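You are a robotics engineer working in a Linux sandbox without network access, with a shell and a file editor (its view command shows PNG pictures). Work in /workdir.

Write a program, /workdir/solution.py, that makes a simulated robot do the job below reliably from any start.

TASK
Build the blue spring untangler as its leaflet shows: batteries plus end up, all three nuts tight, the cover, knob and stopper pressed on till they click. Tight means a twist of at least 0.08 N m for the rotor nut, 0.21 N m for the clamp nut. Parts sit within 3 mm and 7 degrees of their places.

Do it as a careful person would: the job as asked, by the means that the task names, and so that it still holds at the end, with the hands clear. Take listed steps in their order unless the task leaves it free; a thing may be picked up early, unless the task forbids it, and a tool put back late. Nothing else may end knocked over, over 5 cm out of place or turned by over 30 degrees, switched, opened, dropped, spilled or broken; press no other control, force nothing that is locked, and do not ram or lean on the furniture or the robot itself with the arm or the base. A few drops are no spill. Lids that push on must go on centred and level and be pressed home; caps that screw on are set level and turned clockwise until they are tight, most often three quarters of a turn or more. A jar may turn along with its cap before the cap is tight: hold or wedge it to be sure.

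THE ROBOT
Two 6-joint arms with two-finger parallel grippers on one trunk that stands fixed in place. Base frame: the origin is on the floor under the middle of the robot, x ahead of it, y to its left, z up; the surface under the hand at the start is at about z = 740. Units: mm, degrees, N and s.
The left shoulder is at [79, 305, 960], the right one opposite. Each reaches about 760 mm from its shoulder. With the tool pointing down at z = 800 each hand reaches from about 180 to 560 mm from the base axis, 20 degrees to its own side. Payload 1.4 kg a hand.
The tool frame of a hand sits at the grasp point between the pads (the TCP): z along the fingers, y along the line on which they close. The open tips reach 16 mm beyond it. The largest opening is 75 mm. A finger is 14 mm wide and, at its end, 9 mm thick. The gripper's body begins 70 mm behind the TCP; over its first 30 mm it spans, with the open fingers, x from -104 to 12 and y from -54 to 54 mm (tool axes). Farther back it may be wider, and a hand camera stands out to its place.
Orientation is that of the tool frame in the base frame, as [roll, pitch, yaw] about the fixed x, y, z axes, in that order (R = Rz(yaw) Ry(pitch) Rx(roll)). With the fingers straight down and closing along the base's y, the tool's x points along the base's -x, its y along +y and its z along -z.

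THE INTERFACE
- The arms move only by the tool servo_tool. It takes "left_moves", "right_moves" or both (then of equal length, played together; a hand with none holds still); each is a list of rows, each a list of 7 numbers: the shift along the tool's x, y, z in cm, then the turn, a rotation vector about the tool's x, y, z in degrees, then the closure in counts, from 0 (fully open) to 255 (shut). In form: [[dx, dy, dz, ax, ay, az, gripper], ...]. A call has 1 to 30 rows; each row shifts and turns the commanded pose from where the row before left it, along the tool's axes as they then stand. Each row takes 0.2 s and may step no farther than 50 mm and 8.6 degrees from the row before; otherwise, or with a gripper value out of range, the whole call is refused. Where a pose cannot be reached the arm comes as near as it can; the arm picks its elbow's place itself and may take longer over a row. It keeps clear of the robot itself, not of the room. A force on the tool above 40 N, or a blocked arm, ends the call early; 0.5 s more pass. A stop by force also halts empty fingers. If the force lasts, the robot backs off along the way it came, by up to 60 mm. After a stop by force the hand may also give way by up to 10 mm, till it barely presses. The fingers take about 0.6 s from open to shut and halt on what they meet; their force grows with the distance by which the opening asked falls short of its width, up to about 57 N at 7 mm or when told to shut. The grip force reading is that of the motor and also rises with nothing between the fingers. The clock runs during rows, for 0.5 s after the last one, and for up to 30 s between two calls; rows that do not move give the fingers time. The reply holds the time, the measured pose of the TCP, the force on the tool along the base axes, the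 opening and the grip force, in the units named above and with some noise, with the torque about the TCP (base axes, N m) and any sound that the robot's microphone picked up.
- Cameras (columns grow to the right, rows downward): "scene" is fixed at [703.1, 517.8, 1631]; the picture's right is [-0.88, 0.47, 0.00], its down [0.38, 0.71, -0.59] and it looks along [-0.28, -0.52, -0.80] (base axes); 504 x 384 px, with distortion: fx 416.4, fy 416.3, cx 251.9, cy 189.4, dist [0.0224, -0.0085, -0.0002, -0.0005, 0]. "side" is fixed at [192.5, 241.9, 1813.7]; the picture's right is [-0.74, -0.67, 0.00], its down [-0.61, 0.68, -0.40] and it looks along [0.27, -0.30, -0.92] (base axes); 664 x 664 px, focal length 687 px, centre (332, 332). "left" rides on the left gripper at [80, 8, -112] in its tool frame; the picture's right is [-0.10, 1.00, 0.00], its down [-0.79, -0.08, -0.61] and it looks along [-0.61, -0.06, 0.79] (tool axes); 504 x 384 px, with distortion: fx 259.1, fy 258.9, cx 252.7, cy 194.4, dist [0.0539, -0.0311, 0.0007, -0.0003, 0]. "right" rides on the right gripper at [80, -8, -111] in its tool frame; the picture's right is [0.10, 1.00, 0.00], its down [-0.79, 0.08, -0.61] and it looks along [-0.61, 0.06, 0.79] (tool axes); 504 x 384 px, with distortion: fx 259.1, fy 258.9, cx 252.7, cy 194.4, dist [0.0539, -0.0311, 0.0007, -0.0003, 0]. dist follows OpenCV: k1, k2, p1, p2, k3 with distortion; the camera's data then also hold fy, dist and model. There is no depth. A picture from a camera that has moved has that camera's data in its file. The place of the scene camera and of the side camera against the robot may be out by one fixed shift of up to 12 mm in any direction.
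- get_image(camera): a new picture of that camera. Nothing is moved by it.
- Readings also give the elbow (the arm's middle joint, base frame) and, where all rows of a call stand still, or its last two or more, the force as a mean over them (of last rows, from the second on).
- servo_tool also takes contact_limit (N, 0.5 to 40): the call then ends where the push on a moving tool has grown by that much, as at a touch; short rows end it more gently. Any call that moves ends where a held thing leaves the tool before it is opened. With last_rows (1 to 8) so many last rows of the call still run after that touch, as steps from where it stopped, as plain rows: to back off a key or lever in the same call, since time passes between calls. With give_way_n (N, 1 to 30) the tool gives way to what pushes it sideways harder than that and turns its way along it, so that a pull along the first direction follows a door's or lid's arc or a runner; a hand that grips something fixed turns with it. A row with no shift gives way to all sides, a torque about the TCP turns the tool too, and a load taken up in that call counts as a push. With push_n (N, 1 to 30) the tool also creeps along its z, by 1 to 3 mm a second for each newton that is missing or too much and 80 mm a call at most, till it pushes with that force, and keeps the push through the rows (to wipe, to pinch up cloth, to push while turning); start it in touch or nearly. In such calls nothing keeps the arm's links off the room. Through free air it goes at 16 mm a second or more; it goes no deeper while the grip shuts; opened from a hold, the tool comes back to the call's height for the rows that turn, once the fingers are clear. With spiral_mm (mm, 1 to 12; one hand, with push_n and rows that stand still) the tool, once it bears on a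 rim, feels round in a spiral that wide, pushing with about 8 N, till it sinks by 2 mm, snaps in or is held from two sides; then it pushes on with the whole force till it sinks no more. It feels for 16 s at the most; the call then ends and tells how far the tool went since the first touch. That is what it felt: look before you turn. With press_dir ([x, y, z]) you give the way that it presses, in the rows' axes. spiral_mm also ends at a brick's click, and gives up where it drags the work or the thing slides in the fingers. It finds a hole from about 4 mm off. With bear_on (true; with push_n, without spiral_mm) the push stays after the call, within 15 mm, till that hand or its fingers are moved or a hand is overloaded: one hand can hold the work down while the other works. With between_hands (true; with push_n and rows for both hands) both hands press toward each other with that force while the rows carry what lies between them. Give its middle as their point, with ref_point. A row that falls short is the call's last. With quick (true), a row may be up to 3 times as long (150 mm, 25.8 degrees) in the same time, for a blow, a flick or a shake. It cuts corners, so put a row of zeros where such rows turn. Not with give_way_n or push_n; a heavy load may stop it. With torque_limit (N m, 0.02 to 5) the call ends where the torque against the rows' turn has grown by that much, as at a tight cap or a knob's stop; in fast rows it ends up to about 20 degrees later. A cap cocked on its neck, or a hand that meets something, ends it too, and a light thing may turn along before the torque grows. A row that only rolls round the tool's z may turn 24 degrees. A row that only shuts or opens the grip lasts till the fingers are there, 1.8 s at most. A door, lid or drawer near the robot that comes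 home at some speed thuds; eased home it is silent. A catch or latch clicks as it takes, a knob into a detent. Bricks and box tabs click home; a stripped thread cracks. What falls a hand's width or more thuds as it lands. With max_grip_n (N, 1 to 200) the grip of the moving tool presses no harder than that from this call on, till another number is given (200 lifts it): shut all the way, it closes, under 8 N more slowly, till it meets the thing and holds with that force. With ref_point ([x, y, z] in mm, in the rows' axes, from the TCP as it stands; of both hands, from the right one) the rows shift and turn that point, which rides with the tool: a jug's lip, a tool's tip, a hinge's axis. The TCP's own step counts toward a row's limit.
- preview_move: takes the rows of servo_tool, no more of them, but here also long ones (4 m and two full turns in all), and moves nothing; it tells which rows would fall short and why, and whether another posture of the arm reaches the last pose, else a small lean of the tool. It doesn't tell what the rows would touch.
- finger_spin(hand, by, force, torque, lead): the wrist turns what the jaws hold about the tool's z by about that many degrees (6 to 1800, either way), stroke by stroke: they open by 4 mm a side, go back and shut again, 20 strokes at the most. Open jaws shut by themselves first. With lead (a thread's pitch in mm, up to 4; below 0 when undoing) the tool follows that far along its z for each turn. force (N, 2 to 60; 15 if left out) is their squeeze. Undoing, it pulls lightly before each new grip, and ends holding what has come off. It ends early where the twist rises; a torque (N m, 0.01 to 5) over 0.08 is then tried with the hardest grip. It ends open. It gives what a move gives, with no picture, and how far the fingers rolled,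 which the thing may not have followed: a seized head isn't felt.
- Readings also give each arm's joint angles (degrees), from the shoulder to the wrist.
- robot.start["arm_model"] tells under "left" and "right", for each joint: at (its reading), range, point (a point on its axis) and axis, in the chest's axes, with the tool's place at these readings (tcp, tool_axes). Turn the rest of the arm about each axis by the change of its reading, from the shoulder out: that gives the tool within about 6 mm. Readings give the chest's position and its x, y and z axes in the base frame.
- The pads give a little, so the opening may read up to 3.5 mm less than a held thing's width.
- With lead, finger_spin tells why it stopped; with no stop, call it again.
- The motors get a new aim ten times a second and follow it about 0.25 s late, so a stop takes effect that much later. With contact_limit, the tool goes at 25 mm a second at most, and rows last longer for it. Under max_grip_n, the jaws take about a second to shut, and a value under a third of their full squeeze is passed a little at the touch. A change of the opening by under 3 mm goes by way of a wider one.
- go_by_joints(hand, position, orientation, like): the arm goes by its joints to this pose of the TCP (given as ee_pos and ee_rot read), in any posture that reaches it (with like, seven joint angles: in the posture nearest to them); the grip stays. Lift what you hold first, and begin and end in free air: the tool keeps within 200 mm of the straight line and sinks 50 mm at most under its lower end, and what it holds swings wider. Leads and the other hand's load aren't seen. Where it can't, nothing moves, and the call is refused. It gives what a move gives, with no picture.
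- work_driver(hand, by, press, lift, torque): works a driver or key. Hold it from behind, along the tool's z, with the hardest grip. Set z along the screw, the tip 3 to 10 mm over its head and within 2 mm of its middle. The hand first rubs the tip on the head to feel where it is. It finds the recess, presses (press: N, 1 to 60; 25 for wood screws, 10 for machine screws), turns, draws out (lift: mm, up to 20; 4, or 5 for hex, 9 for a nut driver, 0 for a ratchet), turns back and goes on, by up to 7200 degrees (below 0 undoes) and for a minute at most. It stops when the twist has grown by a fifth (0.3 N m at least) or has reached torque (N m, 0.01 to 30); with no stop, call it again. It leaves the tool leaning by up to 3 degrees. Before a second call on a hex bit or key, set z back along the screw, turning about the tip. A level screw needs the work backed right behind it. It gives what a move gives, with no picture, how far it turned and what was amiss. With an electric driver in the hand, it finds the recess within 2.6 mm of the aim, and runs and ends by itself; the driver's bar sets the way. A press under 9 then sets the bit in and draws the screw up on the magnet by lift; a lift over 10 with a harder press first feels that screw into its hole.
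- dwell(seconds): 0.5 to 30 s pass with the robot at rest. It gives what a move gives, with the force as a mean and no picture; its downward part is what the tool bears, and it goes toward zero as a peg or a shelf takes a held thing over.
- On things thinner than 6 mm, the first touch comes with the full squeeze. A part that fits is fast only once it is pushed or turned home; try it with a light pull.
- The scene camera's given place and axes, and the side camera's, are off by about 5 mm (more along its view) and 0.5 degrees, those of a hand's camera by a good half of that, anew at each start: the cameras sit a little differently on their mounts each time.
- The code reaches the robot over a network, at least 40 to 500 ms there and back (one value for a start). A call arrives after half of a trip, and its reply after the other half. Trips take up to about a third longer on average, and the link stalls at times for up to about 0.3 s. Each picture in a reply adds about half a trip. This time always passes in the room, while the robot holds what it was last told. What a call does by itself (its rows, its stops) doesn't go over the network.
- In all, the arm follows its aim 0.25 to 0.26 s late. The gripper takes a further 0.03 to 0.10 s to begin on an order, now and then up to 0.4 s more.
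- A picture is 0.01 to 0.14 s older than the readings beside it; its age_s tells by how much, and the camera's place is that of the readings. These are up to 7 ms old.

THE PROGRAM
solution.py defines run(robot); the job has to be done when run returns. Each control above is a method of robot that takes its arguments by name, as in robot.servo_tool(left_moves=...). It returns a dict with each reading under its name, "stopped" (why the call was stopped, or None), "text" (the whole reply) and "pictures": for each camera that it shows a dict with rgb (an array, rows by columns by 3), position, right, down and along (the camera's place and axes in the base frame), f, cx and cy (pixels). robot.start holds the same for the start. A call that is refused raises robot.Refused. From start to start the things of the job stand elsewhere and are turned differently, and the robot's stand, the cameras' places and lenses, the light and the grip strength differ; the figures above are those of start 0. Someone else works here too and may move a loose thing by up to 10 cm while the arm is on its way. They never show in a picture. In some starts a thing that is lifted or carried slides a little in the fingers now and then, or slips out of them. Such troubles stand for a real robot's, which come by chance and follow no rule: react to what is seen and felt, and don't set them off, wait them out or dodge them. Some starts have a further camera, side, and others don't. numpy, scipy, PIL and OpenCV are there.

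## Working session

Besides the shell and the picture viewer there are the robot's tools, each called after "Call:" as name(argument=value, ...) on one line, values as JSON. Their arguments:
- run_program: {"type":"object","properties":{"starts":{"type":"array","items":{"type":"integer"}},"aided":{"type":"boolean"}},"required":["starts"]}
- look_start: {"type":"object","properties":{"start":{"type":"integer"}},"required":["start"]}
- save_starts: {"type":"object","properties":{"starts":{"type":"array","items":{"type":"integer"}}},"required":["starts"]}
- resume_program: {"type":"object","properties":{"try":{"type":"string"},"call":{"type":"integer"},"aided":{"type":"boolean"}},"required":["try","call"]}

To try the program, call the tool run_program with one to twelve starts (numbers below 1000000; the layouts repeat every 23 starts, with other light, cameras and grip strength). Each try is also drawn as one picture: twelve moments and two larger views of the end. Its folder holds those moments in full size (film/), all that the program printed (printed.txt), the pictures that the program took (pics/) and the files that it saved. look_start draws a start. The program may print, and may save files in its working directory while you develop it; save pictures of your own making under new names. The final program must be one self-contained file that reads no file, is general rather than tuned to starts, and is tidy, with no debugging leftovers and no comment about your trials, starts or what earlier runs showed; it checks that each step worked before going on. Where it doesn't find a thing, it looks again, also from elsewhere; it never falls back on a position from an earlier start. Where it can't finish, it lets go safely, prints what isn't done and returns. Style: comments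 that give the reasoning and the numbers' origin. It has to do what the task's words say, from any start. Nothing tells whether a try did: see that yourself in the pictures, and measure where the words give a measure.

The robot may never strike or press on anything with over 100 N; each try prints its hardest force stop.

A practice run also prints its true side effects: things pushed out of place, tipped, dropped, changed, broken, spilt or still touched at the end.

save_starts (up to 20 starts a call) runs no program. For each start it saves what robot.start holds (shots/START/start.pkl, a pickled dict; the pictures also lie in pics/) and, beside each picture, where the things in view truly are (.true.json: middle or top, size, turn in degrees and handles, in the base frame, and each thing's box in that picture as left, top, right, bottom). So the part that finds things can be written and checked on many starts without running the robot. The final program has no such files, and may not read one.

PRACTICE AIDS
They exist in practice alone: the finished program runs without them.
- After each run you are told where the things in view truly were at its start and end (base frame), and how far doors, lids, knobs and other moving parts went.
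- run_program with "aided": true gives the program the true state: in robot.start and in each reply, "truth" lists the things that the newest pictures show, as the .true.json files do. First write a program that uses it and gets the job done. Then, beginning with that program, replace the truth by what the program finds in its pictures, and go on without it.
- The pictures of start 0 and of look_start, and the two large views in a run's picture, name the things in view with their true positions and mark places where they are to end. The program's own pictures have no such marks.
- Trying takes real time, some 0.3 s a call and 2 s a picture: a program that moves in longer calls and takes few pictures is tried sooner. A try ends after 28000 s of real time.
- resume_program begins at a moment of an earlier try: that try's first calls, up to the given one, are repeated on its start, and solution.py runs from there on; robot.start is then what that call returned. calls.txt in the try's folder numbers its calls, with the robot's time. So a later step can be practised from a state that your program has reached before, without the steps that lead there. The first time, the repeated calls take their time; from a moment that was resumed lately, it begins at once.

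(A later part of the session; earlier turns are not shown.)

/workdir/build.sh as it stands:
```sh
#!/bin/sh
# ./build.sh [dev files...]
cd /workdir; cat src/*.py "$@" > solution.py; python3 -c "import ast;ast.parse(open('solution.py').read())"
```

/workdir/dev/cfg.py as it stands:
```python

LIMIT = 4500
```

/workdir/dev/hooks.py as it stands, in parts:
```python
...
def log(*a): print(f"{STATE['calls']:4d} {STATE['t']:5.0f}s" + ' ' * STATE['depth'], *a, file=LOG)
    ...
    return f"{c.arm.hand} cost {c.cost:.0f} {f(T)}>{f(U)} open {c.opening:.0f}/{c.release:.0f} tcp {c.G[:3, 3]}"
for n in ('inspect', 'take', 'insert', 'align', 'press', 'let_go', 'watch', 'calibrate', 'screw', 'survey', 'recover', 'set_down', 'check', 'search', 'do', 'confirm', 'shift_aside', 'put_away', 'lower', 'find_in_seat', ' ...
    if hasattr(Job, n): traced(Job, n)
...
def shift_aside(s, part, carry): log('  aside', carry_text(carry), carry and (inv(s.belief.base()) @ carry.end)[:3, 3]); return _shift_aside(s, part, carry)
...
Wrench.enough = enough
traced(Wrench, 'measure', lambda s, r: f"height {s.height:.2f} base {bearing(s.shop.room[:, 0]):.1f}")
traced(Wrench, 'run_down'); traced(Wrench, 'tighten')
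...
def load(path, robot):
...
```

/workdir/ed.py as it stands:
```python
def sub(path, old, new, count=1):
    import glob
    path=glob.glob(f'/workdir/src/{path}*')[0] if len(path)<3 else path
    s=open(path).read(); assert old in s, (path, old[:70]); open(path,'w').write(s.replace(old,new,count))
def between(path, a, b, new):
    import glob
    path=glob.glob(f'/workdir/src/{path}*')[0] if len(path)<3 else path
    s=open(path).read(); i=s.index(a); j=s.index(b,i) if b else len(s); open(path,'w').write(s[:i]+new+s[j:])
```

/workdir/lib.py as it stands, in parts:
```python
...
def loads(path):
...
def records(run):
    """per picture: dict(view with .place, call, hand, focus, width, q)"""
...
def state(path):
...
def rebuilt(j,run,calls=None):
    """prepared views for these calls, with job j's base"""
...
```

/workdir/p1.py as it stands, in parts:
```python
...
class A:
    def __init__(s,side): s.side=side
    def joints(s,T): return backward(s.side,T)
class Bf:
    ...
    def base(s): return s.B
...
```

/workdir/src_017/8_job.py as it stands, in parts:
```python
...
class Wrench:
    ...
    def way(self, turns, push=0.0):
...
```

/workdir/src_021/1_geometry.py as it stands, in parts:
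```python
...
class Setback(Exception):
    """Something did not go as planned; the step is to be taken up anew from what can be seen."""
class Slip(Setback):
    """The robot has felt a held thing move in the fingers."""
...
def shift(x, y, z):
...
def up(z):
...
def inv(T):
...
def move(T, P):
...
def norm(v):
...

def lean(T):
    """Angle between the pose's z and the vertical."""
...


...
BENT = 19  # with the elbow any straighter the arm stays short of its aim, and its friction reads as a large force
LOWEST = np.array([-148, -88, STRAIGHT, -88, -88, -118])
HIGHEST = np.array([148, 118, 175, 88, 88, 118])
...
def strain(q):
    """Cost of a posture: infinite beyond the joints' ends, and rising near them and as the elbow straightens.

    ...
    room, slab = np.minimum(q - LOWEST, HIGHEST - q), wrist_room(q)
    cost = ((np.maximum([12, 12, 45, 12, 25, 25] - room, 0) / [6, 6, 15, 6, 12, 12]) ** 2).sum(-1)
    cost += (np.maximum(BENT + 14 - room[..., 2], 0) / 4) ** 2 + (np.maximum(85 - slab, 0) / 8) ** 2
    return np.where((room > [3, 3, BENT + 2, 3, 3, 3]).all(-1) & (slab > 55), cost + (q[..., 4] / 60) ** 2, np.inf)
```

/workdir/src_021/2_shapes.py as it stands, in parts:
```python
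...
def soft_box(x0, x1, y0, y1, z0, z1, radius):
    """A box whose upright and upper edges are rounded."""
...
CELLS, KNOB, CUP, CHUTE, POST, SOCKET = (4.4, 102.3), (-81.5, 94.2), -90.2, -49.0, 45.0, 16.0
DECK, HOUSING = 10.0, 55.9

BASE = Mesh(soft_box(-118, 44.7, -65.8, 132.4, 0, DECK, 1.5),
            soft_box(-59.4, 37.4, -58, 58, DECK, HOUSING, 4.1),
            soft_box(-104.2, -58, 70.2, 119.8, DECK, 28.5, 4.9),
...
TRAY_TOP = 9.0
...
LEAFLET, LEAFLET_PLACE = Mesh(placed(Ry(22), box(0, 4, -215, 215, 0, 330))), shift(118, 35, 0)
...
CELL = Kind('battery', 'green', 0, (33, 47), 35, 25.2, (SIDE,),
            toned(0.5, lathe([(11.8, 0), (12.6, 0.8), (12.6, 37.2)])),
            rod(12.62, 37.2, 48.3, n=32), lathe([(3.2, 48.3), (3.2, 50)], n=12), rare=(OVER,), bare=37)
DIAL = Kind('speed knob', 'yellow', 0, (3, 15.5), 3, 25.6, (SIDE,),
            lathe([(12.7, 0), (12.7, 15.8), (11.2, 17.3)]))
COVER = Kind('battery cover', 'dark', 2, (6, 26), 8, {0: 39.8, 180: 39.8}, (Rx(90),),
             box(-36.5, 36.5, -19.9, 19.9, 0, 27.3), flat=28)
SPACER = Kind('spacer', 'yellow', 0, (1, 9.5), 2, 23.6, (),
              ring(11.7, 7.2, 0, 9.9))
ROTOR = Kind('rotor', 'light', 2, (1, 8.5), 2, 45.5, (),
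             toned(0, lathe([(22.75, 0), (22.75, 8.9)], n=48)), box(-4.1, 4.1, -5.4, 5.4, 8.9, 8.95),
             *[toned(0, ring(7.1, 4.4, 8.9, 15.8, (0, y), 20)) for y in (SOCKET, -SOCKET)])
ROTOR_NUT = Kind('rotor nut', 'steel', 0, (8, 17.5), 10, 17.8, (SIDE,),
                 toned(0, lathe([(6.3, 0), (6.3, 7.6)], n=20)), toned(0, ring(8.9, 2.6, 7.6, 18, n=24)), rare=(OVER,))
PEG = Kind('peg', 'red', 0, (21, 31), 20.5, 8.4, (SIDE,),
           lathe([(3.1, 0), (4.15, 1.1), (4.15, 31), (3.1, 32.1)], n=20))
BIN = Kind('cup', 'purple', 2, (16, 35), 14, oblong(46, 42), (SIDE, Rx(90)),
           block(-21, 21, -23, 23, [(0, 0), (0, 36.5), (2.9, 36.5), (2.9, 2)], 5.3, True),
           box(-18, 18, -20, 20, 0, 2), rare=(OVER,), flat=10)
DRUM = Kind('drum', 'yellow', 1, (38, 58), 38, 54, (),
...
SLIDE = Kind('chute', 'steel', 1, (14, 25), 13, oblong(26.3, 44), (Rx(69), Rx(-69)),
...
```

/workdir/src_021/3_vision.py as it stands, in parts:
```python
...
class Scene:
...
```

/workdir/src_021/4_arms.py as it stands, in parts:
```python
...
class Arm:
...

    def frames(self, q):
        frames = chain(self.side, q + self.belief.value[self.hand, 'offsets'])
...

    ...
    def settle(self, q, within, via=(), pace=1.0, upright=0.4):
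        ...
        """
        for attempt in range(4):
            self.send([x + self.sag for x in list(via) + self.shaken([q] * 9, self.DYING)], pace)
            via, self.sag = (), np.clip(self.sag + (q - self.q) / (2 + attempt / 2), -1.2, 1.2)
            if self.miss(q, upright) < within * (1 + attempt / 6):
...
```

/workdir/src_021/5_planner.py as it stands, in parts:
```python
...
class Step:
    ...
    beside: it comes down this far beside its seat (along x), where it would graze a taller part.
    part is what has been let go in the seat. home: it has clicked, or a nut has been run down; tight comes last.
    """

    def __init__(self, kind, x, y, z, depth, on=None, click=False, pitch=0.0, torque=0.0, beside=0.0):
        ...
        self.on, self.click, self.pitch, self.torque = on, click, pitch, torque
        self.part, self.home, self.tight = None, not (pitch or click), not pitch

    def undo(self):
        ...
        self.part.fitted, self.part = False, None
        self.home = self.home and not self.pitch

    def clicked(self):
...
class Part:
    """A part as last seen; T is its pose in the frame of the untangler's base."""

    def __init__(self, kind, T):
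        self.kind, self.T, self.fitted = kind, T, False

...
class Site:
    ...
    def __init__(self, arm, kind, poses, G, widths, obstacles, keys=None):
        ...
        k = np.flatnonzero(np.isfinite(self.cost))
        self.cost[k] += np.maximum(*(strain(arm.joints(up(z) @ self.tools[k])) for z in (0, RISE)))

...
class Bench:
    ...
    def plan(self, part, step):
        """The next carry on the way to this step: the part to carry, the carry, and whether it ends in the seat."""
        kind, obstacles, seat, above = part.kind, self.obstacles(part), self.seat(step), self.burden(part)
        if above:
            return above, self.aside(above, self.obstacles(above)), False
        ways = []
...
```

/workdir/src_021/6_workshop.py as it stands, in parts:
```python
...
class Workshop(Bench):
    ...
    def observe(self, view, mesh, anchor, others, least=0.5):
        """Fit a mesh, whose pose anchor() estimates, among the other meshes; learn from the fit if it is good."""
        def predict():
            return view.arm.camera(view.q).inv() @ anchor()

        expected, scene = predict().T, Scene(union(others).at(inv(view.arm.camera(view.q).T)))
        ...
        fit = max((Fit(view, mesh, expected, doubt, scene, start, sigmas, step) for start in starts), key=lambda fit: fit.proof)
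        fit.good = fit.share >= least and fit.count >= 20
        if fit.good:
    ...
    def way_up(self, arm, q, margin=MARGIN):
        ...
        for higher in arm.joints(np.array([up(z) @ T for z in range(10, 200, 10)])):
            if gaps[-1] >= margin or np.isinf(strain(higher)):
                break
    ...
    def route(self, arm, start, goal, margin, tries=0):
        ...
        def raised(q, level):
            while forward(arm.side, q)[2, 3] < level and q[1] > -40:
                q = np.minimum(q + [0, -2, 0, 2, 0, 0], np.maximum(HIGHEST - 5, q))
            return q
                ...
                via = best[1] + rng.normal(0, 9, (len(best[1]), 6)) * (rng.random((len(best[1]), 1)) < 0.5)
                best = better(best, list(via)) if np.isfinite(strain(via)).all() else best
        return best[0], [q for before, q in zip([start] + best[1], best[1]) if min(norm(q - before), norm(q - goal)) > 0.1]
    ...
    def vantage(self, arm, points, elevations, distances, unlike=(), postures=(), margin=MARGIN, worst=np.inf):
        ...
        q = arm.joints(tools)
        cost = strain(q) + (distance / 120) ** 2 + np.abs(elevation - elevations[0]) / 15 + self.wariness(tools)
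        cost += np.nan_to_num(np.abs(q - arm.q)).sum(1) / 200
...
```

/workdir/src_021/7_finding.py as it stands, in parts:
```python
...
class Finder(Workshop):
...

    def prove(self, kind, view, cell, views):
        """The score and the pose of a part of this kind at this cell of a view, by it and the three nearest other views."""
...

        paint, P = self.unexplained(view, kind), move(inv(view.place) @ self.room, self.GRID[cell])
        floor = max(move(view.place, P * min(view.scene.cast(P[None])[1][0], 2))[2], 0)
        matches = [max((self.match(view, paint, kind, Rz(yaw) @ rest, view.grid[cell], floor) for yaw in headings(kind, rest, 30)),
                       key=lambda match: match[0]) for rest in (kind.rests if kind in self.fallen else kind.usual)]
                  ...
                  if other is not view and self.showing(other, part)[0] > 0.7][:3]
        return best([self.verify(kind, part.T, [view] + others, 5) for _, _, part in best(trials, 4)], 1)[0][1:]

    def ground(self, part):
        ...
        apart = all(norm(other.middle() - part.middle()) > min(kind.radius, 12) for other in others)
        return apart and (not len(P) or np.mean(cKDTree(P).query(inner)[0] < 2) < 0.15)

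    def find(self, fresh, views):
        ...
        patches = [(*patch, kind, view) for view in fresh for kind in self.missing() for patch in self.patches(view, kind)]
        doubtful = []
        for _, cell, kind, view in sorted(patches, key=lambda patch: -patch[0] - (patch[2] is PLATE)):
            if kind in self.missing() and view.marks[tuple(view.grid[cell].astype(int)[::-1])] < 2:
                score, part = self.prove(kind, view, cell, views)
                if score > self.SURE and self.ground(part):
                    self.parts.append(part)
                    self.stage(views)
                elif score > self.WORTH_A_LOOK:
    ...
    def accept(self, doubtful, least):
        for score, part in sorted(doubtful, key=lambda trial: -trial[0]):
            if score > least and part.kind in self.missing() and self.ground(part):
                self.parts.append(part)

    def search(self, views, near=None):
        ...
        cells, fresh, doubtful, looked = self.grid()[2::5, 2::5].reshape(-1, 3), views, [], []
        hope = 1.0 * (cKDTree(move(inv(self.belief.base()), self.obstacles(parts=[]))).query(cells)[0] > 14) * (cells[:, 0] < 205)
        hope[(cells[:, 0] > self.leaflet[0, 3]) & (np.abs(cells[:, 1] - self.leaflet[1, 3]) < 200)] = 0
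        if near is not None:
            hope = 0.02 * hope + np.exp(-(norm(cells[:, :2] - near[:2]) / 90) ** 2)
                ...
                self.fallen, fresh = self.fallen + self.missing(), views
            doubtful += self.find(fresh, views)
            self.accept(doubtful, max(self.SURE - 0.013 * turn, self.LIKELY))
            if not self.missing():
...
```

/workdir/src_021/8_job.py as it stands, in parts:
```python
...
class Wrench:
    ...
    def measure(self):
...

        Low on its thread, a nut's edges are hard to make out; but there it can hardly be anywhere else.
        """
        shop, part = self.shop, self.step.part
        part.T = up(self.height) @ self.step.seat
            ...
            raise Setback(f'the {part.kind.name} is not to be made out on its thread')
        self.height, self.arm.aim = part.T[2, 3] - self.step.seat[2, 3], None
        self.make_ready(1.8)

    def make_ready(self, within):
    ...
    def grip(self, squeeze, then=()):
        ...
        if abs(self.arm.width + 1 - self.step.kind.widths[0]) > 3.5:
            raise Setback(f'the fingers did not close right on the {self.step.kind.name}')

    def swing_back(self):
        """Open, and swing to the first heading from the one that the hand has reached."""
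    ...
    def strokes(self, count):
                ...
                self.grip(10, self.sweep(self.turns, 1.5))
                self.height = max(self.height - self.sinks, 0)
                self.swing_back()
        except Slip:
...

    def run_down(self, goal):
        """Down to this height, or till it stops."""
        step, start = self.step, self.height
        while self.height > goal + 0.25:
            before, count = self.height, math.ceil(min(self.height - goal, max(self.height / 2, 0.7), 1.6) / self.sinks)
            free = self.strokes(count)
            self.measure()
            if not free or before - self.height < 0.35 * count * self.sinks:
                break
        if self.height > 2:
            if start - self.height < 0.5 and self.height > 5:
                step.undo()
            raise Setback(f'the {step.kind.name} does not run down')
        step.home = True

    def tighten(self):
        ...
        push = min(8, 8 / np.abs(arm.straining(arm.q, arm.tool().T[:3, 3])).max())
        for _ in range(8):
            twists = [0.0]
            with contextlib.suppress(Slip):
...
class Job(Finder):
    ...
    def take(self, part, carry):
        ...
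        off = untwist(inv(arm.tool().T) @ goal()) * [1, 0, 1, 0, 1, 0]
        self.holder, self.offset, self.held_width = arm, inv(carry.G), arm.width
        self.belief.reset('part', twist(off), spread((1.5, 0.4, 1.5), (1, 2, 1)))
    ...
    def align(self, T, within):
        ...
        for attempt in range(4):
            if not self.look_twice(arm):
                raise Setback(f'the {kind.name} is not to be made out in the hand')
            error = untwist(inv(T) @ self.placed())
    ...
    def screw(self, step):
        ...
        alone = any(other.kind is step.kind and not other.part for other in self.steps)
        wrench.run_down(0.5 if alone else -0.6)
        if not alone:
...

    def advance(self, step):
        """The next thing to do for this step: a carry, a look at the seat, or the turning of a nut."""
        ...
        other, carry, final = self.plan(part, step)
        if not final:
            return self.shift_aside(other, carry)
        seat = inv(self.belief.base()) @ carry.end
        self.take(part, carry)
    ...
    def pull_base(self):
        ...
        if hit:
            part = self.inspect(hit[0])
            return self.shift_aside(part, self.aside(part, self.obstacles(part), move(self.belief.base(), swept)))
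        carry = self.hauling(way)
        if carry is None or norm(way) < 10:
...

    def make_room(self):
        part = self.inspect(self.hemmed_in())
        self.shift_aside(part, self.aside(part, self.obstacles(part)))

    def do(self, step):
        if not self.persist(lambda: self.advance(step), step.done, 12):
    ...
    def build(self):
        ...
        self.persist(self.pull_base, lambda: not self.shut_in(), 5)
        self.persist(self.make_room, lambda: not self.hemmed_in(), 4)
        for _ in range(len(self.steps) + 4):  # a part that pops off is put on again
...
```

```bash
cd /workdir && cat > e7.py <<'E'
from ed import *
# --- joint stops
sub('1','''    cost = ((np.maximum([12, 12, 45, 12, 25, 25] - room, 0) / [6, 6, 15, 6, 12, 12]) ** 2).sum(-1)''',
        '''    cost = ((np.maximum([12, 12, 45, 14, 25, 25] - room, 0) / [6, 6, 15, 5, 12, 12]) ** 2).sum(-1)''')
sub('1','(room > [3, 3, BENT + 2, 3, 3, 3])','(room > [3, 3, BENT + 2, 4, 3, 3])')
sub('4','''    def frames(self, q):''','''    def strain(self, q):
        """The robot keeps the readings within the joints' ranges, but the joints' stops go by their true angles."""
        return np.maximum(strain(q), strain(q + self.belief.value[self.hand, 'offsets']))

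    def allowed(self, q):
        """The nearest reading that leaves 3 degrees to those limits, for shaking and sag."""
        offsets = self.belief.value[self.hand, 'offsets']
        return np.clip(q, LOWEST + 3 - np.minimum(offsets, 0), HIGHEST - 3 - np.maximum(offsets, 0))

    def frames(self, q):''')
sub('4','''        for attempt in range(4):
            self.send([x + self.sag for x in list(via) + self.shaken([q] * 9, self.DYING)], pace)
            via, self.sag = (), np.clip''','''        q, via = self.allowed(q), [self.allowed(x) for x in via]
        for attempt in range(4):
            self.send([x + self.sag for x in via + self.shaken([q] * 9, self.DYING)], pace)
            via, self.sag = [], np.clip''')
sub('5','strain(arm.joints(up(z) @ self.tools[k]))','arm.strain(arm.joints(up(z) @ self.tools[k]))')
sub('6','np.isinf(strain(higher))','np.isinf(arm.strain(higher))')
sub('6','np.isfinite(strain(via)).all()','np.isfinite(arm.strain(via)).all()')
sub('6','cost = strain(q) + (distance','cost = arm.strain(q) + (distance')
sub('6','np.maximum(HIGHEST - 5, q))','np.maximum(arm.allowed(HIGHEST) - 2, q))')
# --- few edges
sub('6','''        """Fit a mesh, whose pose anchor() estimates, among the other meshes; learn from the fit if it is good."""''',
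'''        """Fit a mesh, whose pose anchor() estimates, among the other meshes; learn from the fit if it is good.

        It is good if the share least of its edge points lie on edges; where few are in sight, three quarters must.
        """''')
sub('6','fit.good = fit.share >= least and fit.count >= 20','fit.good = fit.count >= 12 and fit.share >= max(least, 0.75 * (fit.count < 20))')
sub('8','''            if not self.look_twice(arm):
                raise Setback(f'the {kind.name} is not to be made out in the hand')''','''            if not self.look_twice(arm) and self.in_sight and not self.look(arm, 0.45):
                raise Setback(f'the {kind.name} is not to be made out in the hand')''')
# --- finder
sub('2','DECK, HOUSING = 10.0, 55.9','DECK, HOUSING, HOUSING_SIDES = 10.0, 55.9, (-59.4, 37.4, -58, 58)')
sub('2','soft_box(-59.4, 37.4, -58, 58, DECK, HOUSING, 4.1)','soft_box(*HOUSING_SIDES, DECK, HOUSING, 4.1)')
sub('1','''def lean(T):''','''def inside(P, x0, x1, y0, y1):
    return (x0 < P[..., 0]) & (P[..., 0] < x1) & (y0 < P[..., 1]) & (P[..., 1] < y1)


def lean(T):''')
sub('5','''    """A part as last seen; T is its pose in the frame of the untangler's base."""

    def __init__(self, kind, T):
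        self.kind, self.T, self.fitted = kind, T, False''','''    """A part as last seen; T is its pose in the frame of the untangler's base, and score how surely it is there."""

    def __init__(self, kind, T):
        self.kind, self.T, self.fitted, self.score = kind, T, False, 1.0''')
sub('8','''        self.holder, self.offset, self.held_width = arm, inv(carry.G), arm.width''','''        self.holder, self.offset, self.held_width, part.score = arm, inv(carry.G), arm.width, 1.0''')
sub('7','''        return best([self.verify(kind, part.T, [view] + others, 5) for _, _, part in best(trials, 4)], 1)[0][1:]
''','''        _, score, part = best([self.verify(kind, part.T, [view] + others, 5) for _, _, part in best(trials, 4)], 1)[0]
        # the base's shaded sides and hollows look much like grey parts, and only one that was dropped is likely to be there
        return score - 0.15 * (kind not in self.fallen and norm(self.HULL[:, :2] - part.middle()[:2]).min() < 4), part

    def reconsider(self, score, part, views):
        """A near view that shows a doubtful part counts as much as all that went before."""
        for view in views:
            if norm(view.place[:3, 3] - part.middle()) < 380 and self.showing(view, part)[0] > 0.7:
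                score = (score + self.verify(part.kind, part.T, [view], 5)[1]) / 2
        return score, part

    def behind_leaflet(self, P):
        return inside(move(inv(self.leaflet), P), 0, 300, -200, 200)
''')
sub('7','''        return apart and (not len(P) or np.mean(cKDTree(P).query(inner)[0] < 2) < 0.15)
''','''        shut_away = self.behind_leaflet(part.middle()) or inside(part.middle(), *HOUSING_SIDES) and part.middle()[2] < HOUSING
        return apart and not shut_away and (not len(P) or np.mean(cKDTree(P).query(inner)[0] < 2) < 0.15)

    def admit(self, score, part):
        """Add a part if it could be there; any that it touches, and that was seen less well, is to be found anew."""
        known, part.score = self.parts, score
        self.parts = [other for other in known if other.score > score - 0.05 or part.gap(other) > 2]
        self.parts = self.parts + [part] if self.ground(part) else known
        return part in self.parts
''')
sub('7','''        doubtful = []
        for _, cell''','''        doubtful, known = [], set(self.parts)
        for _, cell''')
sub('7','''                if score > self.SURE and self.ground(part):
                    self.parts.append(part)
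                    self.stage(views)''','''                if score > self.SURE and self.admit(score, part):
                    known.add(part)
                    self.stage(views)''')
sub('7','''                self.ground(part)
        return doubtful
''','''                self.ground(part)
        return doubtful + (self.find(views, views) if len(known) > len(self.parts) else [])
''')
sub('7','''            if score > least and part.kind in self.missing() and self.ground(part):
                self.parts.append(part)
''','''            if score > least and part.kind in self.missing():
                self.admit(score, part)
''')
sub('7','''        hope = 1.0 * (cKDTree(move(inv(self.belief.base()), self.obstacles(parts=[]))).query(cells)[0] > 14) * (cells[:, 0] < 205)
        hope[(cells[:, 0] > self.leaflet[0, 3]) & (np.abs(cells[:, 1] - self.leaflet[1, 3]) < 200)] = 0
''','''        free = cKDTree(move(inv(self.belief.base()), self.obstacles(parts=[]))).query(cells)[0] > 14
        hope = 1.0 * (free & (cells[:, 0] < 205) & ~self.behind_leaflet(cells))
''')
sub('7','''            doubtful += self.find(fresh, views)
''','''            doubtful = self.find(fresh, views) + [self.reconsider(score, part, fresh[-1:]) for score, part in doubtful
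                                                  if part.kind in self.missing()]
''')
# --- nuts
sub('5','''    part is what has been let go in the seat. home: it has clicked, or a nut has been run down; tight comes last.
''','''    part is what has been let go in the seat. home: it has clicked, or a nut has been run down; tight comes last.
    thread is how far a nut has yet to go, by the count of its strokes: both sorts take six turns.
''')
sub('5','''        self.part, self.home, self.tight = None, not (pitch or click), not pitch
''','''        self.part, self.home, self.tight, self.thread = None, not (pitch or click), not pitch, 6 * pitch
''')
sub('5','''        self.home = self.home and not self.pitch
''','''        self.home, self.thread = self.home and not self.pitch, 6 * self.pitch
''')
sub('8','''        Low on its thread, a nut's edges are hard to make out; but there it can hardly be anywhere else.
''','''        Low on its thread, a nut's edges are hard to make out; but there it can hardly be anywhere else.
        A picture puts it up to 1.2 mm too low or 0.8 too high; within that, the count of strokes is the better guide.
''')
sub('8','''        self.height, self.arm.aim = part.T[2, 3] - self.step.seat[2, 3], None
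''','''        self.height, self.arm.aim = part.T[2, 3] - self.step.seat[2, 3], None
        self.step.thread = np.clip(self.step.thread, self.height - 0.8, self.height + 1.2)
''')
sub('8','''            raise Setback(f'the fingers did not close right on the {self.step.kind.name}')

    def swing_back''','''            raise Slip(f'the fingers are not on the {self.step.kind.name}')

    def swing_back''')
sub('8','''                self.height = max(self.height - self.sinks, 0)
''','''                self.height, self.step.thread = max(self.height - self.sinks, 0), self.step.thread - self.sinks
''')
between('8','''    def run_down(self, goal):''','''        step.home = True''','''    def run_down(self, goal):
        """Down to this height, or till it stops; while it is still high, one stop may be a mere slip of the fingers."""
        step, start, stops = self.step, self.height, 0
        while step.thread > goal and stops < (3 if step.thread > 1.2 else 1):
            before, count = self.height, math.ceil(min(step.thread - goal, max(step.thread / 2, 0.7), 1.6) / self.sinks)
            free = self.strokes(count)
            self.measure()
            stops += not free or before - self.height < 0.35 * count * self.sinks
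        if self.height > 3:
            if start - self.height < 0.5 and self.height > 5:
                step.undo()
            raise Setback(f'the {step.kind.name} does not run down')
''')
sub('8','wrench.run_down(0.5 if alone else -0.6)','wrench.run_down(0.35 if alone else -0.25)')
sub('8','''        for _ in range(8):
            twists = [0.0]''','''        for _ in range(10):
            twists = [0.0]''')
E
python3 e7.py && grep -n "strain(" src/*.py | cut -c1-150; sed -i 's/    def joints(s,T): return backward(s.side,T)/    off=np.array([0,0,0,float(os.environ.get("OFF",0)),0,0])\n    def joints(s,T): return backward(s.side,T)-s.off\n    def strain(s,q): return np.maximum(strain(q),strain(q+s.off))/' p1.py; sed -i 's/height {s.height:.2f} base/height {s.height:.2f} thread {s.step.thread:.2f} base/' dev/hooks.py; (OFF=-5 timeout 570 python3 p1.py 1 5 17 > p1a.txt 2>&1 &) ; ls s*.py | head -30; head -30 sv.py
```

```text
src/1_geometry.py:194:def strain(q):
src/4_arms.py:122:    def strain(self, q):
src/4_arms.py:124:        return np.maximum(strain(q), strain(q + self.belief.value[self.hand, 'offsets']))
src/5_planner.py:162:        self.cost[k] += np.maximum(*(arm.strain(arm.joints(up(z) @ self.tools[k])) for z in (0, RISE)))
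src/6_workshop.py:163:            if gaps[-1] >= margin or np.isinf(arm.strain(higher)):
src/6_workshop.py:198:                best = better(best, list(via)) if np.isfinite(arm.strain(via)).all() else best
src/6_workshop.py:267:        cost = arm.strain(q) + (distance / 120) ** 2 + np.abs(elevation - elevations[0]) / 15 + self.wariness(tools)
s1.py
s2.py
s3.py
s4.py
s5.py
s6.py
s7.py
s8.py
sh.py
sl.py
sl2.py
solution.py
st1.py
sv.py
import pickle,cv2,numpy as np,glob,json,sys
def loadall(p):
    f=open(p,'rb');o=[]
    while True:
        try:o.append(pickle.load(f))
        except EOFError:return o
def hand_pics(run):
    fs=[f for f in sorted(glob.glob(run+'/pics/*.png'),key=lambda f:int(f.split('/')[-1].split('_')[0])) if not f.split('/')[-1].startswith('000')]
    return fs
def read_pic(f):
    j=json.load(open(f[:-4]+'.json'));j['rgb']=cv2.imread(f)[...,::-1].copy();return j
if __name__=='__main__':
    run=sys.argv[1];S=loadall(run+'/survey.pkl');fs=hand_pics(run)
    ims=[cv2.imread(fs[s[0]-1])[::-1,::-1] for s in S];ims+=[ims[0]*0]*(-len(ims)%3)
    cv2.imwrite('v/a.png',np.vstack([np.hstack(ims[i:i+3]) for i in range(0,len(ims),3)]))
    print(read_pic(fs[8]).keys())
```

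```bash
cd /workdir && cat > g6.py <<'E'
from lib import *
import time
L=pickle.load(open('layouts.pkl','rb'))
KN={'battery cell':CELL,'beater peg':PEG,'spacer ring':SPACER,'beater rotor':ROTOR,'untangler drum':DRUM,'outlet chute':SLIDE,'spring cup':BIN,'drum plate':PLATE,'feed hopper':HOPPER,'battery cover':COVER,'speed knob':DIAL,'rotor nut':ROTOR_NUT,'clamp nut':CLAMP_NUT}
def true_base(s):
    x,y=L[s][0][:2,3];return shift(535.4 if x<560 else 585.4,round((y-8-54.5)/50)*50+54.5,740)
class Out(BaseException): pass
for run in sys.argv[1:]:
    s=int(run.split('start')[1])%23; t0=time.time()
    j=state(sorted(glob.glob(f'runs/{run}/state_*'))[0]); j.parts=[]; j.fallen=[]; j.focus=j.holder=None; j.room=np.eye(4)
    lines=open(f'runs/{run}/log.txt').read().split('\n')
    end=next((int(l.split()[0]) for l in lines if re.search(r's +(inspect|STEP|make_room|pull_base|finish)',l)),9999)
    first=next(int(l.split()[0]) for l in lines if 's  search' in l)
    pics={p[0] for p in loads(f'runs/{run}/survey.pkl')}
    R=[r for r in records(run) if r['pic'] in pics and r['call']<=end]
    j.leaflet=LEAFLET_PLACE
    V=rebuilt(j,run,[r['call'] for r in R])
    views=[v for v in V if v.call<=first][-7:]; views=views[:3]+views[4:] if len(views)==7 else views; rest=[v for v in V if v.call>first]
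    j.find_leaflet(views); n=len(rest)
    def visit(*a):
        if not rest: raise Out()
        return rest.pop(0)
    j.visit=visit
    try: j.search(views); msg='ok'
    except (Out,Hopeless) as e: msg='OUT '+str([k.name for k in j.missing()])
    B=true_base(s); bad=[]
    for p in j.parts:
        d=min([norm(np.array(t['centre'])-B[:3,3]-p.middle()) for t in L[s][1] if KN[t['name']] is p.kind],default=0)
        if d>7: bad.append(f'{p.kind.name} {p.score:.2f} {p.middle()} off {d:.0f}')
    print(run,s,msg,f'used {n-len(rest)}/{n}',bad,f'{time.time()-t0:.0f}s',flush=True)
E
timeout 560 python3 g6.py 021_start160 021_start147 021_start138 021_start140 021_start142 021_start146 021_start148 021_start149 021_start153 021_start155 021_start157; cat p1a.txt
```

```text
021_start160 22 ok used 4/34 ['hopper 0.67 [   2.5 -156.8   21. ] off 15'] 82s
021_start147 9 ok used 7/7 [] 57s
021_start138 0 ok used 6/6 ['drum 0.89 [ -71.7 -343.7   29.8] off 10'] 49s
021_start140 2 ok used 5/5 ['rotor nut 0.63 [-105.7 -319.3    9. ] off 7'] 41s
021_start142 4 ok used 4/5 ['peg 0.70 [  70.7 -195.8   16.1] off 17'] 39s
021_start146 8 ok used 3/3 [] 28s
021_start148 10 ok used 4/4 ['clamp nut 0.65 [-187.1  146.8    8.4] off 8'] 34s
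021_start149 11 ok used 4/4 ['drum 0.78 [  49.5 -247.9   29.8] off 8'] 37s
021_start153 15 ok used 1/1 [] 24s
021_start155 17 ok used 4/4 [] 34s
021_start157 19 ok used 3/3 ['speed knob 0.74 [ 36.4 351.7  12.7] off 13', 'drum 0.82 [  14.6 -239.9   29.8] off 12'] 26s
1 [548.  -88.9] 119s clear peg L 1 -40/10>-25/10; pull [-37.4   6.6   0. ] R 5 90/35>90/35; battery cover: L 2 -9/30>40/30 | R 8 40/52>0/52; rotor: L 3 -17/25>-30/25 | R 14 10/20>70/20; chute: R 1 -94/25>30/25 | L 4 -60/43>0/43
5 [585.4  54.5] 153s battery cover: L 8 -75/43>-30/43 skew9 | L 8 -30/52>0/52; rotor: L 6 -59/25>10/25 | L 16 -20/70>0/70; peg: plate R 4 -24/40>66/40 | R 14 57/40>-18/40 skew28 | L 1 -18/10>-48/10 | L 8 -48/48>100/-35 | L 7 40/40>-30/40
17 [585.4 -95.5] 60s rotor: L 15 0/52>-10/52 | R 16 20/70>-0/70; chute: R 2 2/30>50/30 | R 4 -40/43>0/43
```

```bash
cd /workdir && cat > e8.py <<'E'
from ed import *
sub('7','''    def prove(self, kind, view, cell, views):''','''    def footing(self, kind, view, cell):
        """The height of what a part stands on that is seen at this cell.

        That is what lies behind it in the picture; but the plate and the tray, both 9 mm high, are so small that
        it is better to ask what would be straight under the part if it stood that high.
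        """
        eye, point = view.place[:3, 3], move(self.room, self.GRID[cell])
        foot = eye + (point - eye) * (eye[2] - TRAY_TOP - kind.middle[2]) / (eye[2] - point[2]) - kind.middle
        P = move(inv(view.place), [foot, point])
        under, behind = move(view.place, P * np.minimum(view.scene.cast(P)[1], 2)[:, None])[:, 2]
        return max(behind if max(under, behind) > TRAY_TOP + 3 else under, 0)

    def prove(self, kind, view, cell, views):''')
sub('7','''        paint, P = self.unexplained(view, kind), move(inv(view.place) @ self.room, self.GRID[cell])
        floor = max(move(view.place, P * min(view.scene.cast(P[None])[1][0], 2))[2], 0)
''','''        paint, floor = self.unexplained(view, kind), self.footing(kind, view, cell)
''')
sub('8','''    def advance(self, step):''','''    def clear_away(self, part, *keep_free):
        part = self.inspect(part)
        self.shift_aside(part, self.aside(part, self.obstacles(part), *keep_free))

    def advance(self, step):''')
sub('8','''        if not final:
            return self.shift_aside(other, carry)
''','''        if not final:
            return self.shift_aside(part, carry) if other is part else self.clear_away(other)
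''')
sub('8','''            part = self.inspect(hit[0])
            return self.shift_aside(part, self.aside(part, self.obstacles(part), move(self.belief.base(), swept)))
''','''            return self.clear_away(hit[0], move(self.belief.base(), swept))
''')
sub('8','''    def make_room(self):
        part = self.inspect(self.hemmed_in())
        self.shift_aside(part, self.aside(part, self.obstacles(part)))

''','')
sub('8','self.persist(self.make_room, lambda','self.persist(lambda: self.clear_away(self.hemmed_in()), lambda')
sub('5','''            return above, self.aside(above, self.obstacles(above)), False''','''            return above, None, False''')
sub('5','''        """The next carry on the way to this step: the part to carry, the carry, and whether it ends in the seat."""''',
'''        """What comes next for this step: the part to carry, the carry, and whether it ends in the seat.

        A part other than the step's own is just to be got out of the way.
        """''')
E
python3 e8.py; sed -i "s/'make_room', /'clear_away', /" dev/hooks.py; sed -i 's/make_room|/make_room|clear_away|/' g6.py
sed -i 's/            if c is None: txt.append(f.NONE at/            if o is not p: c=b.aside(o,b.obstacles(o))\n&/' p1.py
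(timeout 560 python3 g6.py 021_start160 021_start142 021_start147 021_start138 021_start140 > o1.txt 2>&1 &); timeout 560 python3 g6.py 021_start146 021_start148 021_start149 021_start153 021_start155 021_start157; sleep 45; cat o1.txt; ls runs
```

```text
021_start146 8 ok used 3/3 [] 23s
021_start148 10 ok used 4/4 ['clamp nut 0.65 [-187.1  146.8    8.4] off 8'] 30s
021_start149 11 ok used 4/4 ['drum 0.78 [  49.5 -247.9   29.8] off 8'] 36s
021_start153 15 ok used 1/1 [] 24s
021_start155 17 ok used 4/4 [] 35s
021_start157 19 ok used 3/3 ['speed knob 0.74 [ 36.4 351.7  12.7] off 13', 'drum 0.82 [  14.6 -239.9   29.8] off 12'] 25s
021_start160 22 ok used 4/34 [] 69s
021_start142 4 ok used 4/5 ['peg 0.70 [  70.7 -195.8   16.1] off 17'] 37s
021_start147 9 ok used 7/7 [] 53s
021_start138 0 ok used 6/6 ['drum 0.89 [ -71.7 -343.7   29.8] off 10'] 46s
002_start1
004_start0
005_start0
006_start10
006_start14
006_start18
006_start5
007_start0
007_start13
007_start3
008_start2
008_start20
008_start6
008_start8
009_start18
010_start0
010_start18
011_start0
011_start18
011_start7
012_start25
012_start26
012_start33
012_start35
012_start36
012_start37
013_start0
014_start46
014_start48
014_start49
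014_start50
014_start52
014_start53
014_start55
014_start56
014_start57
015_start12
015_start14
015_start35
015_start37
015_start58
015_start60
015_start81
015_start83
016_start62
016_start64
016_start69
016_start71
016_start73
016_start75
016_start76
016_start77
016_start78
016_start88
016_start89
017_start100
017_start102
017_start104
017_start105
017_start106
017_start109
017_start113
017_start92
017_start94
017_start98
017_start99
018_start116
018_start118
018_start120
018_start122
018_start125
018_start127
018_start128
018_start129
018_start132
018_start133
018_start136
019_start136
020_start125
021_start138
021_start140
021_start142
021_start146
021_start147
021_start148
021_start149
021_start153
021_start155
021_start157
021_start160
```

```bash
cd /workdir && timeout 500 python3 mock.py 22 2>&1 | tail -20; ./build.sh dev/hooks.py dev/cfg.py dev/run1.py && python3 -c "import ast;ast.parse(open('solution.py').read())" && rm -rf src_022 && cp -r src src_022; df -h /workdir | tail -1
```

```text
The untangler is built.
22 sim 2142s calls 653 cpu 417
/dev/vda        252G  4.2G   77G   6% /
```

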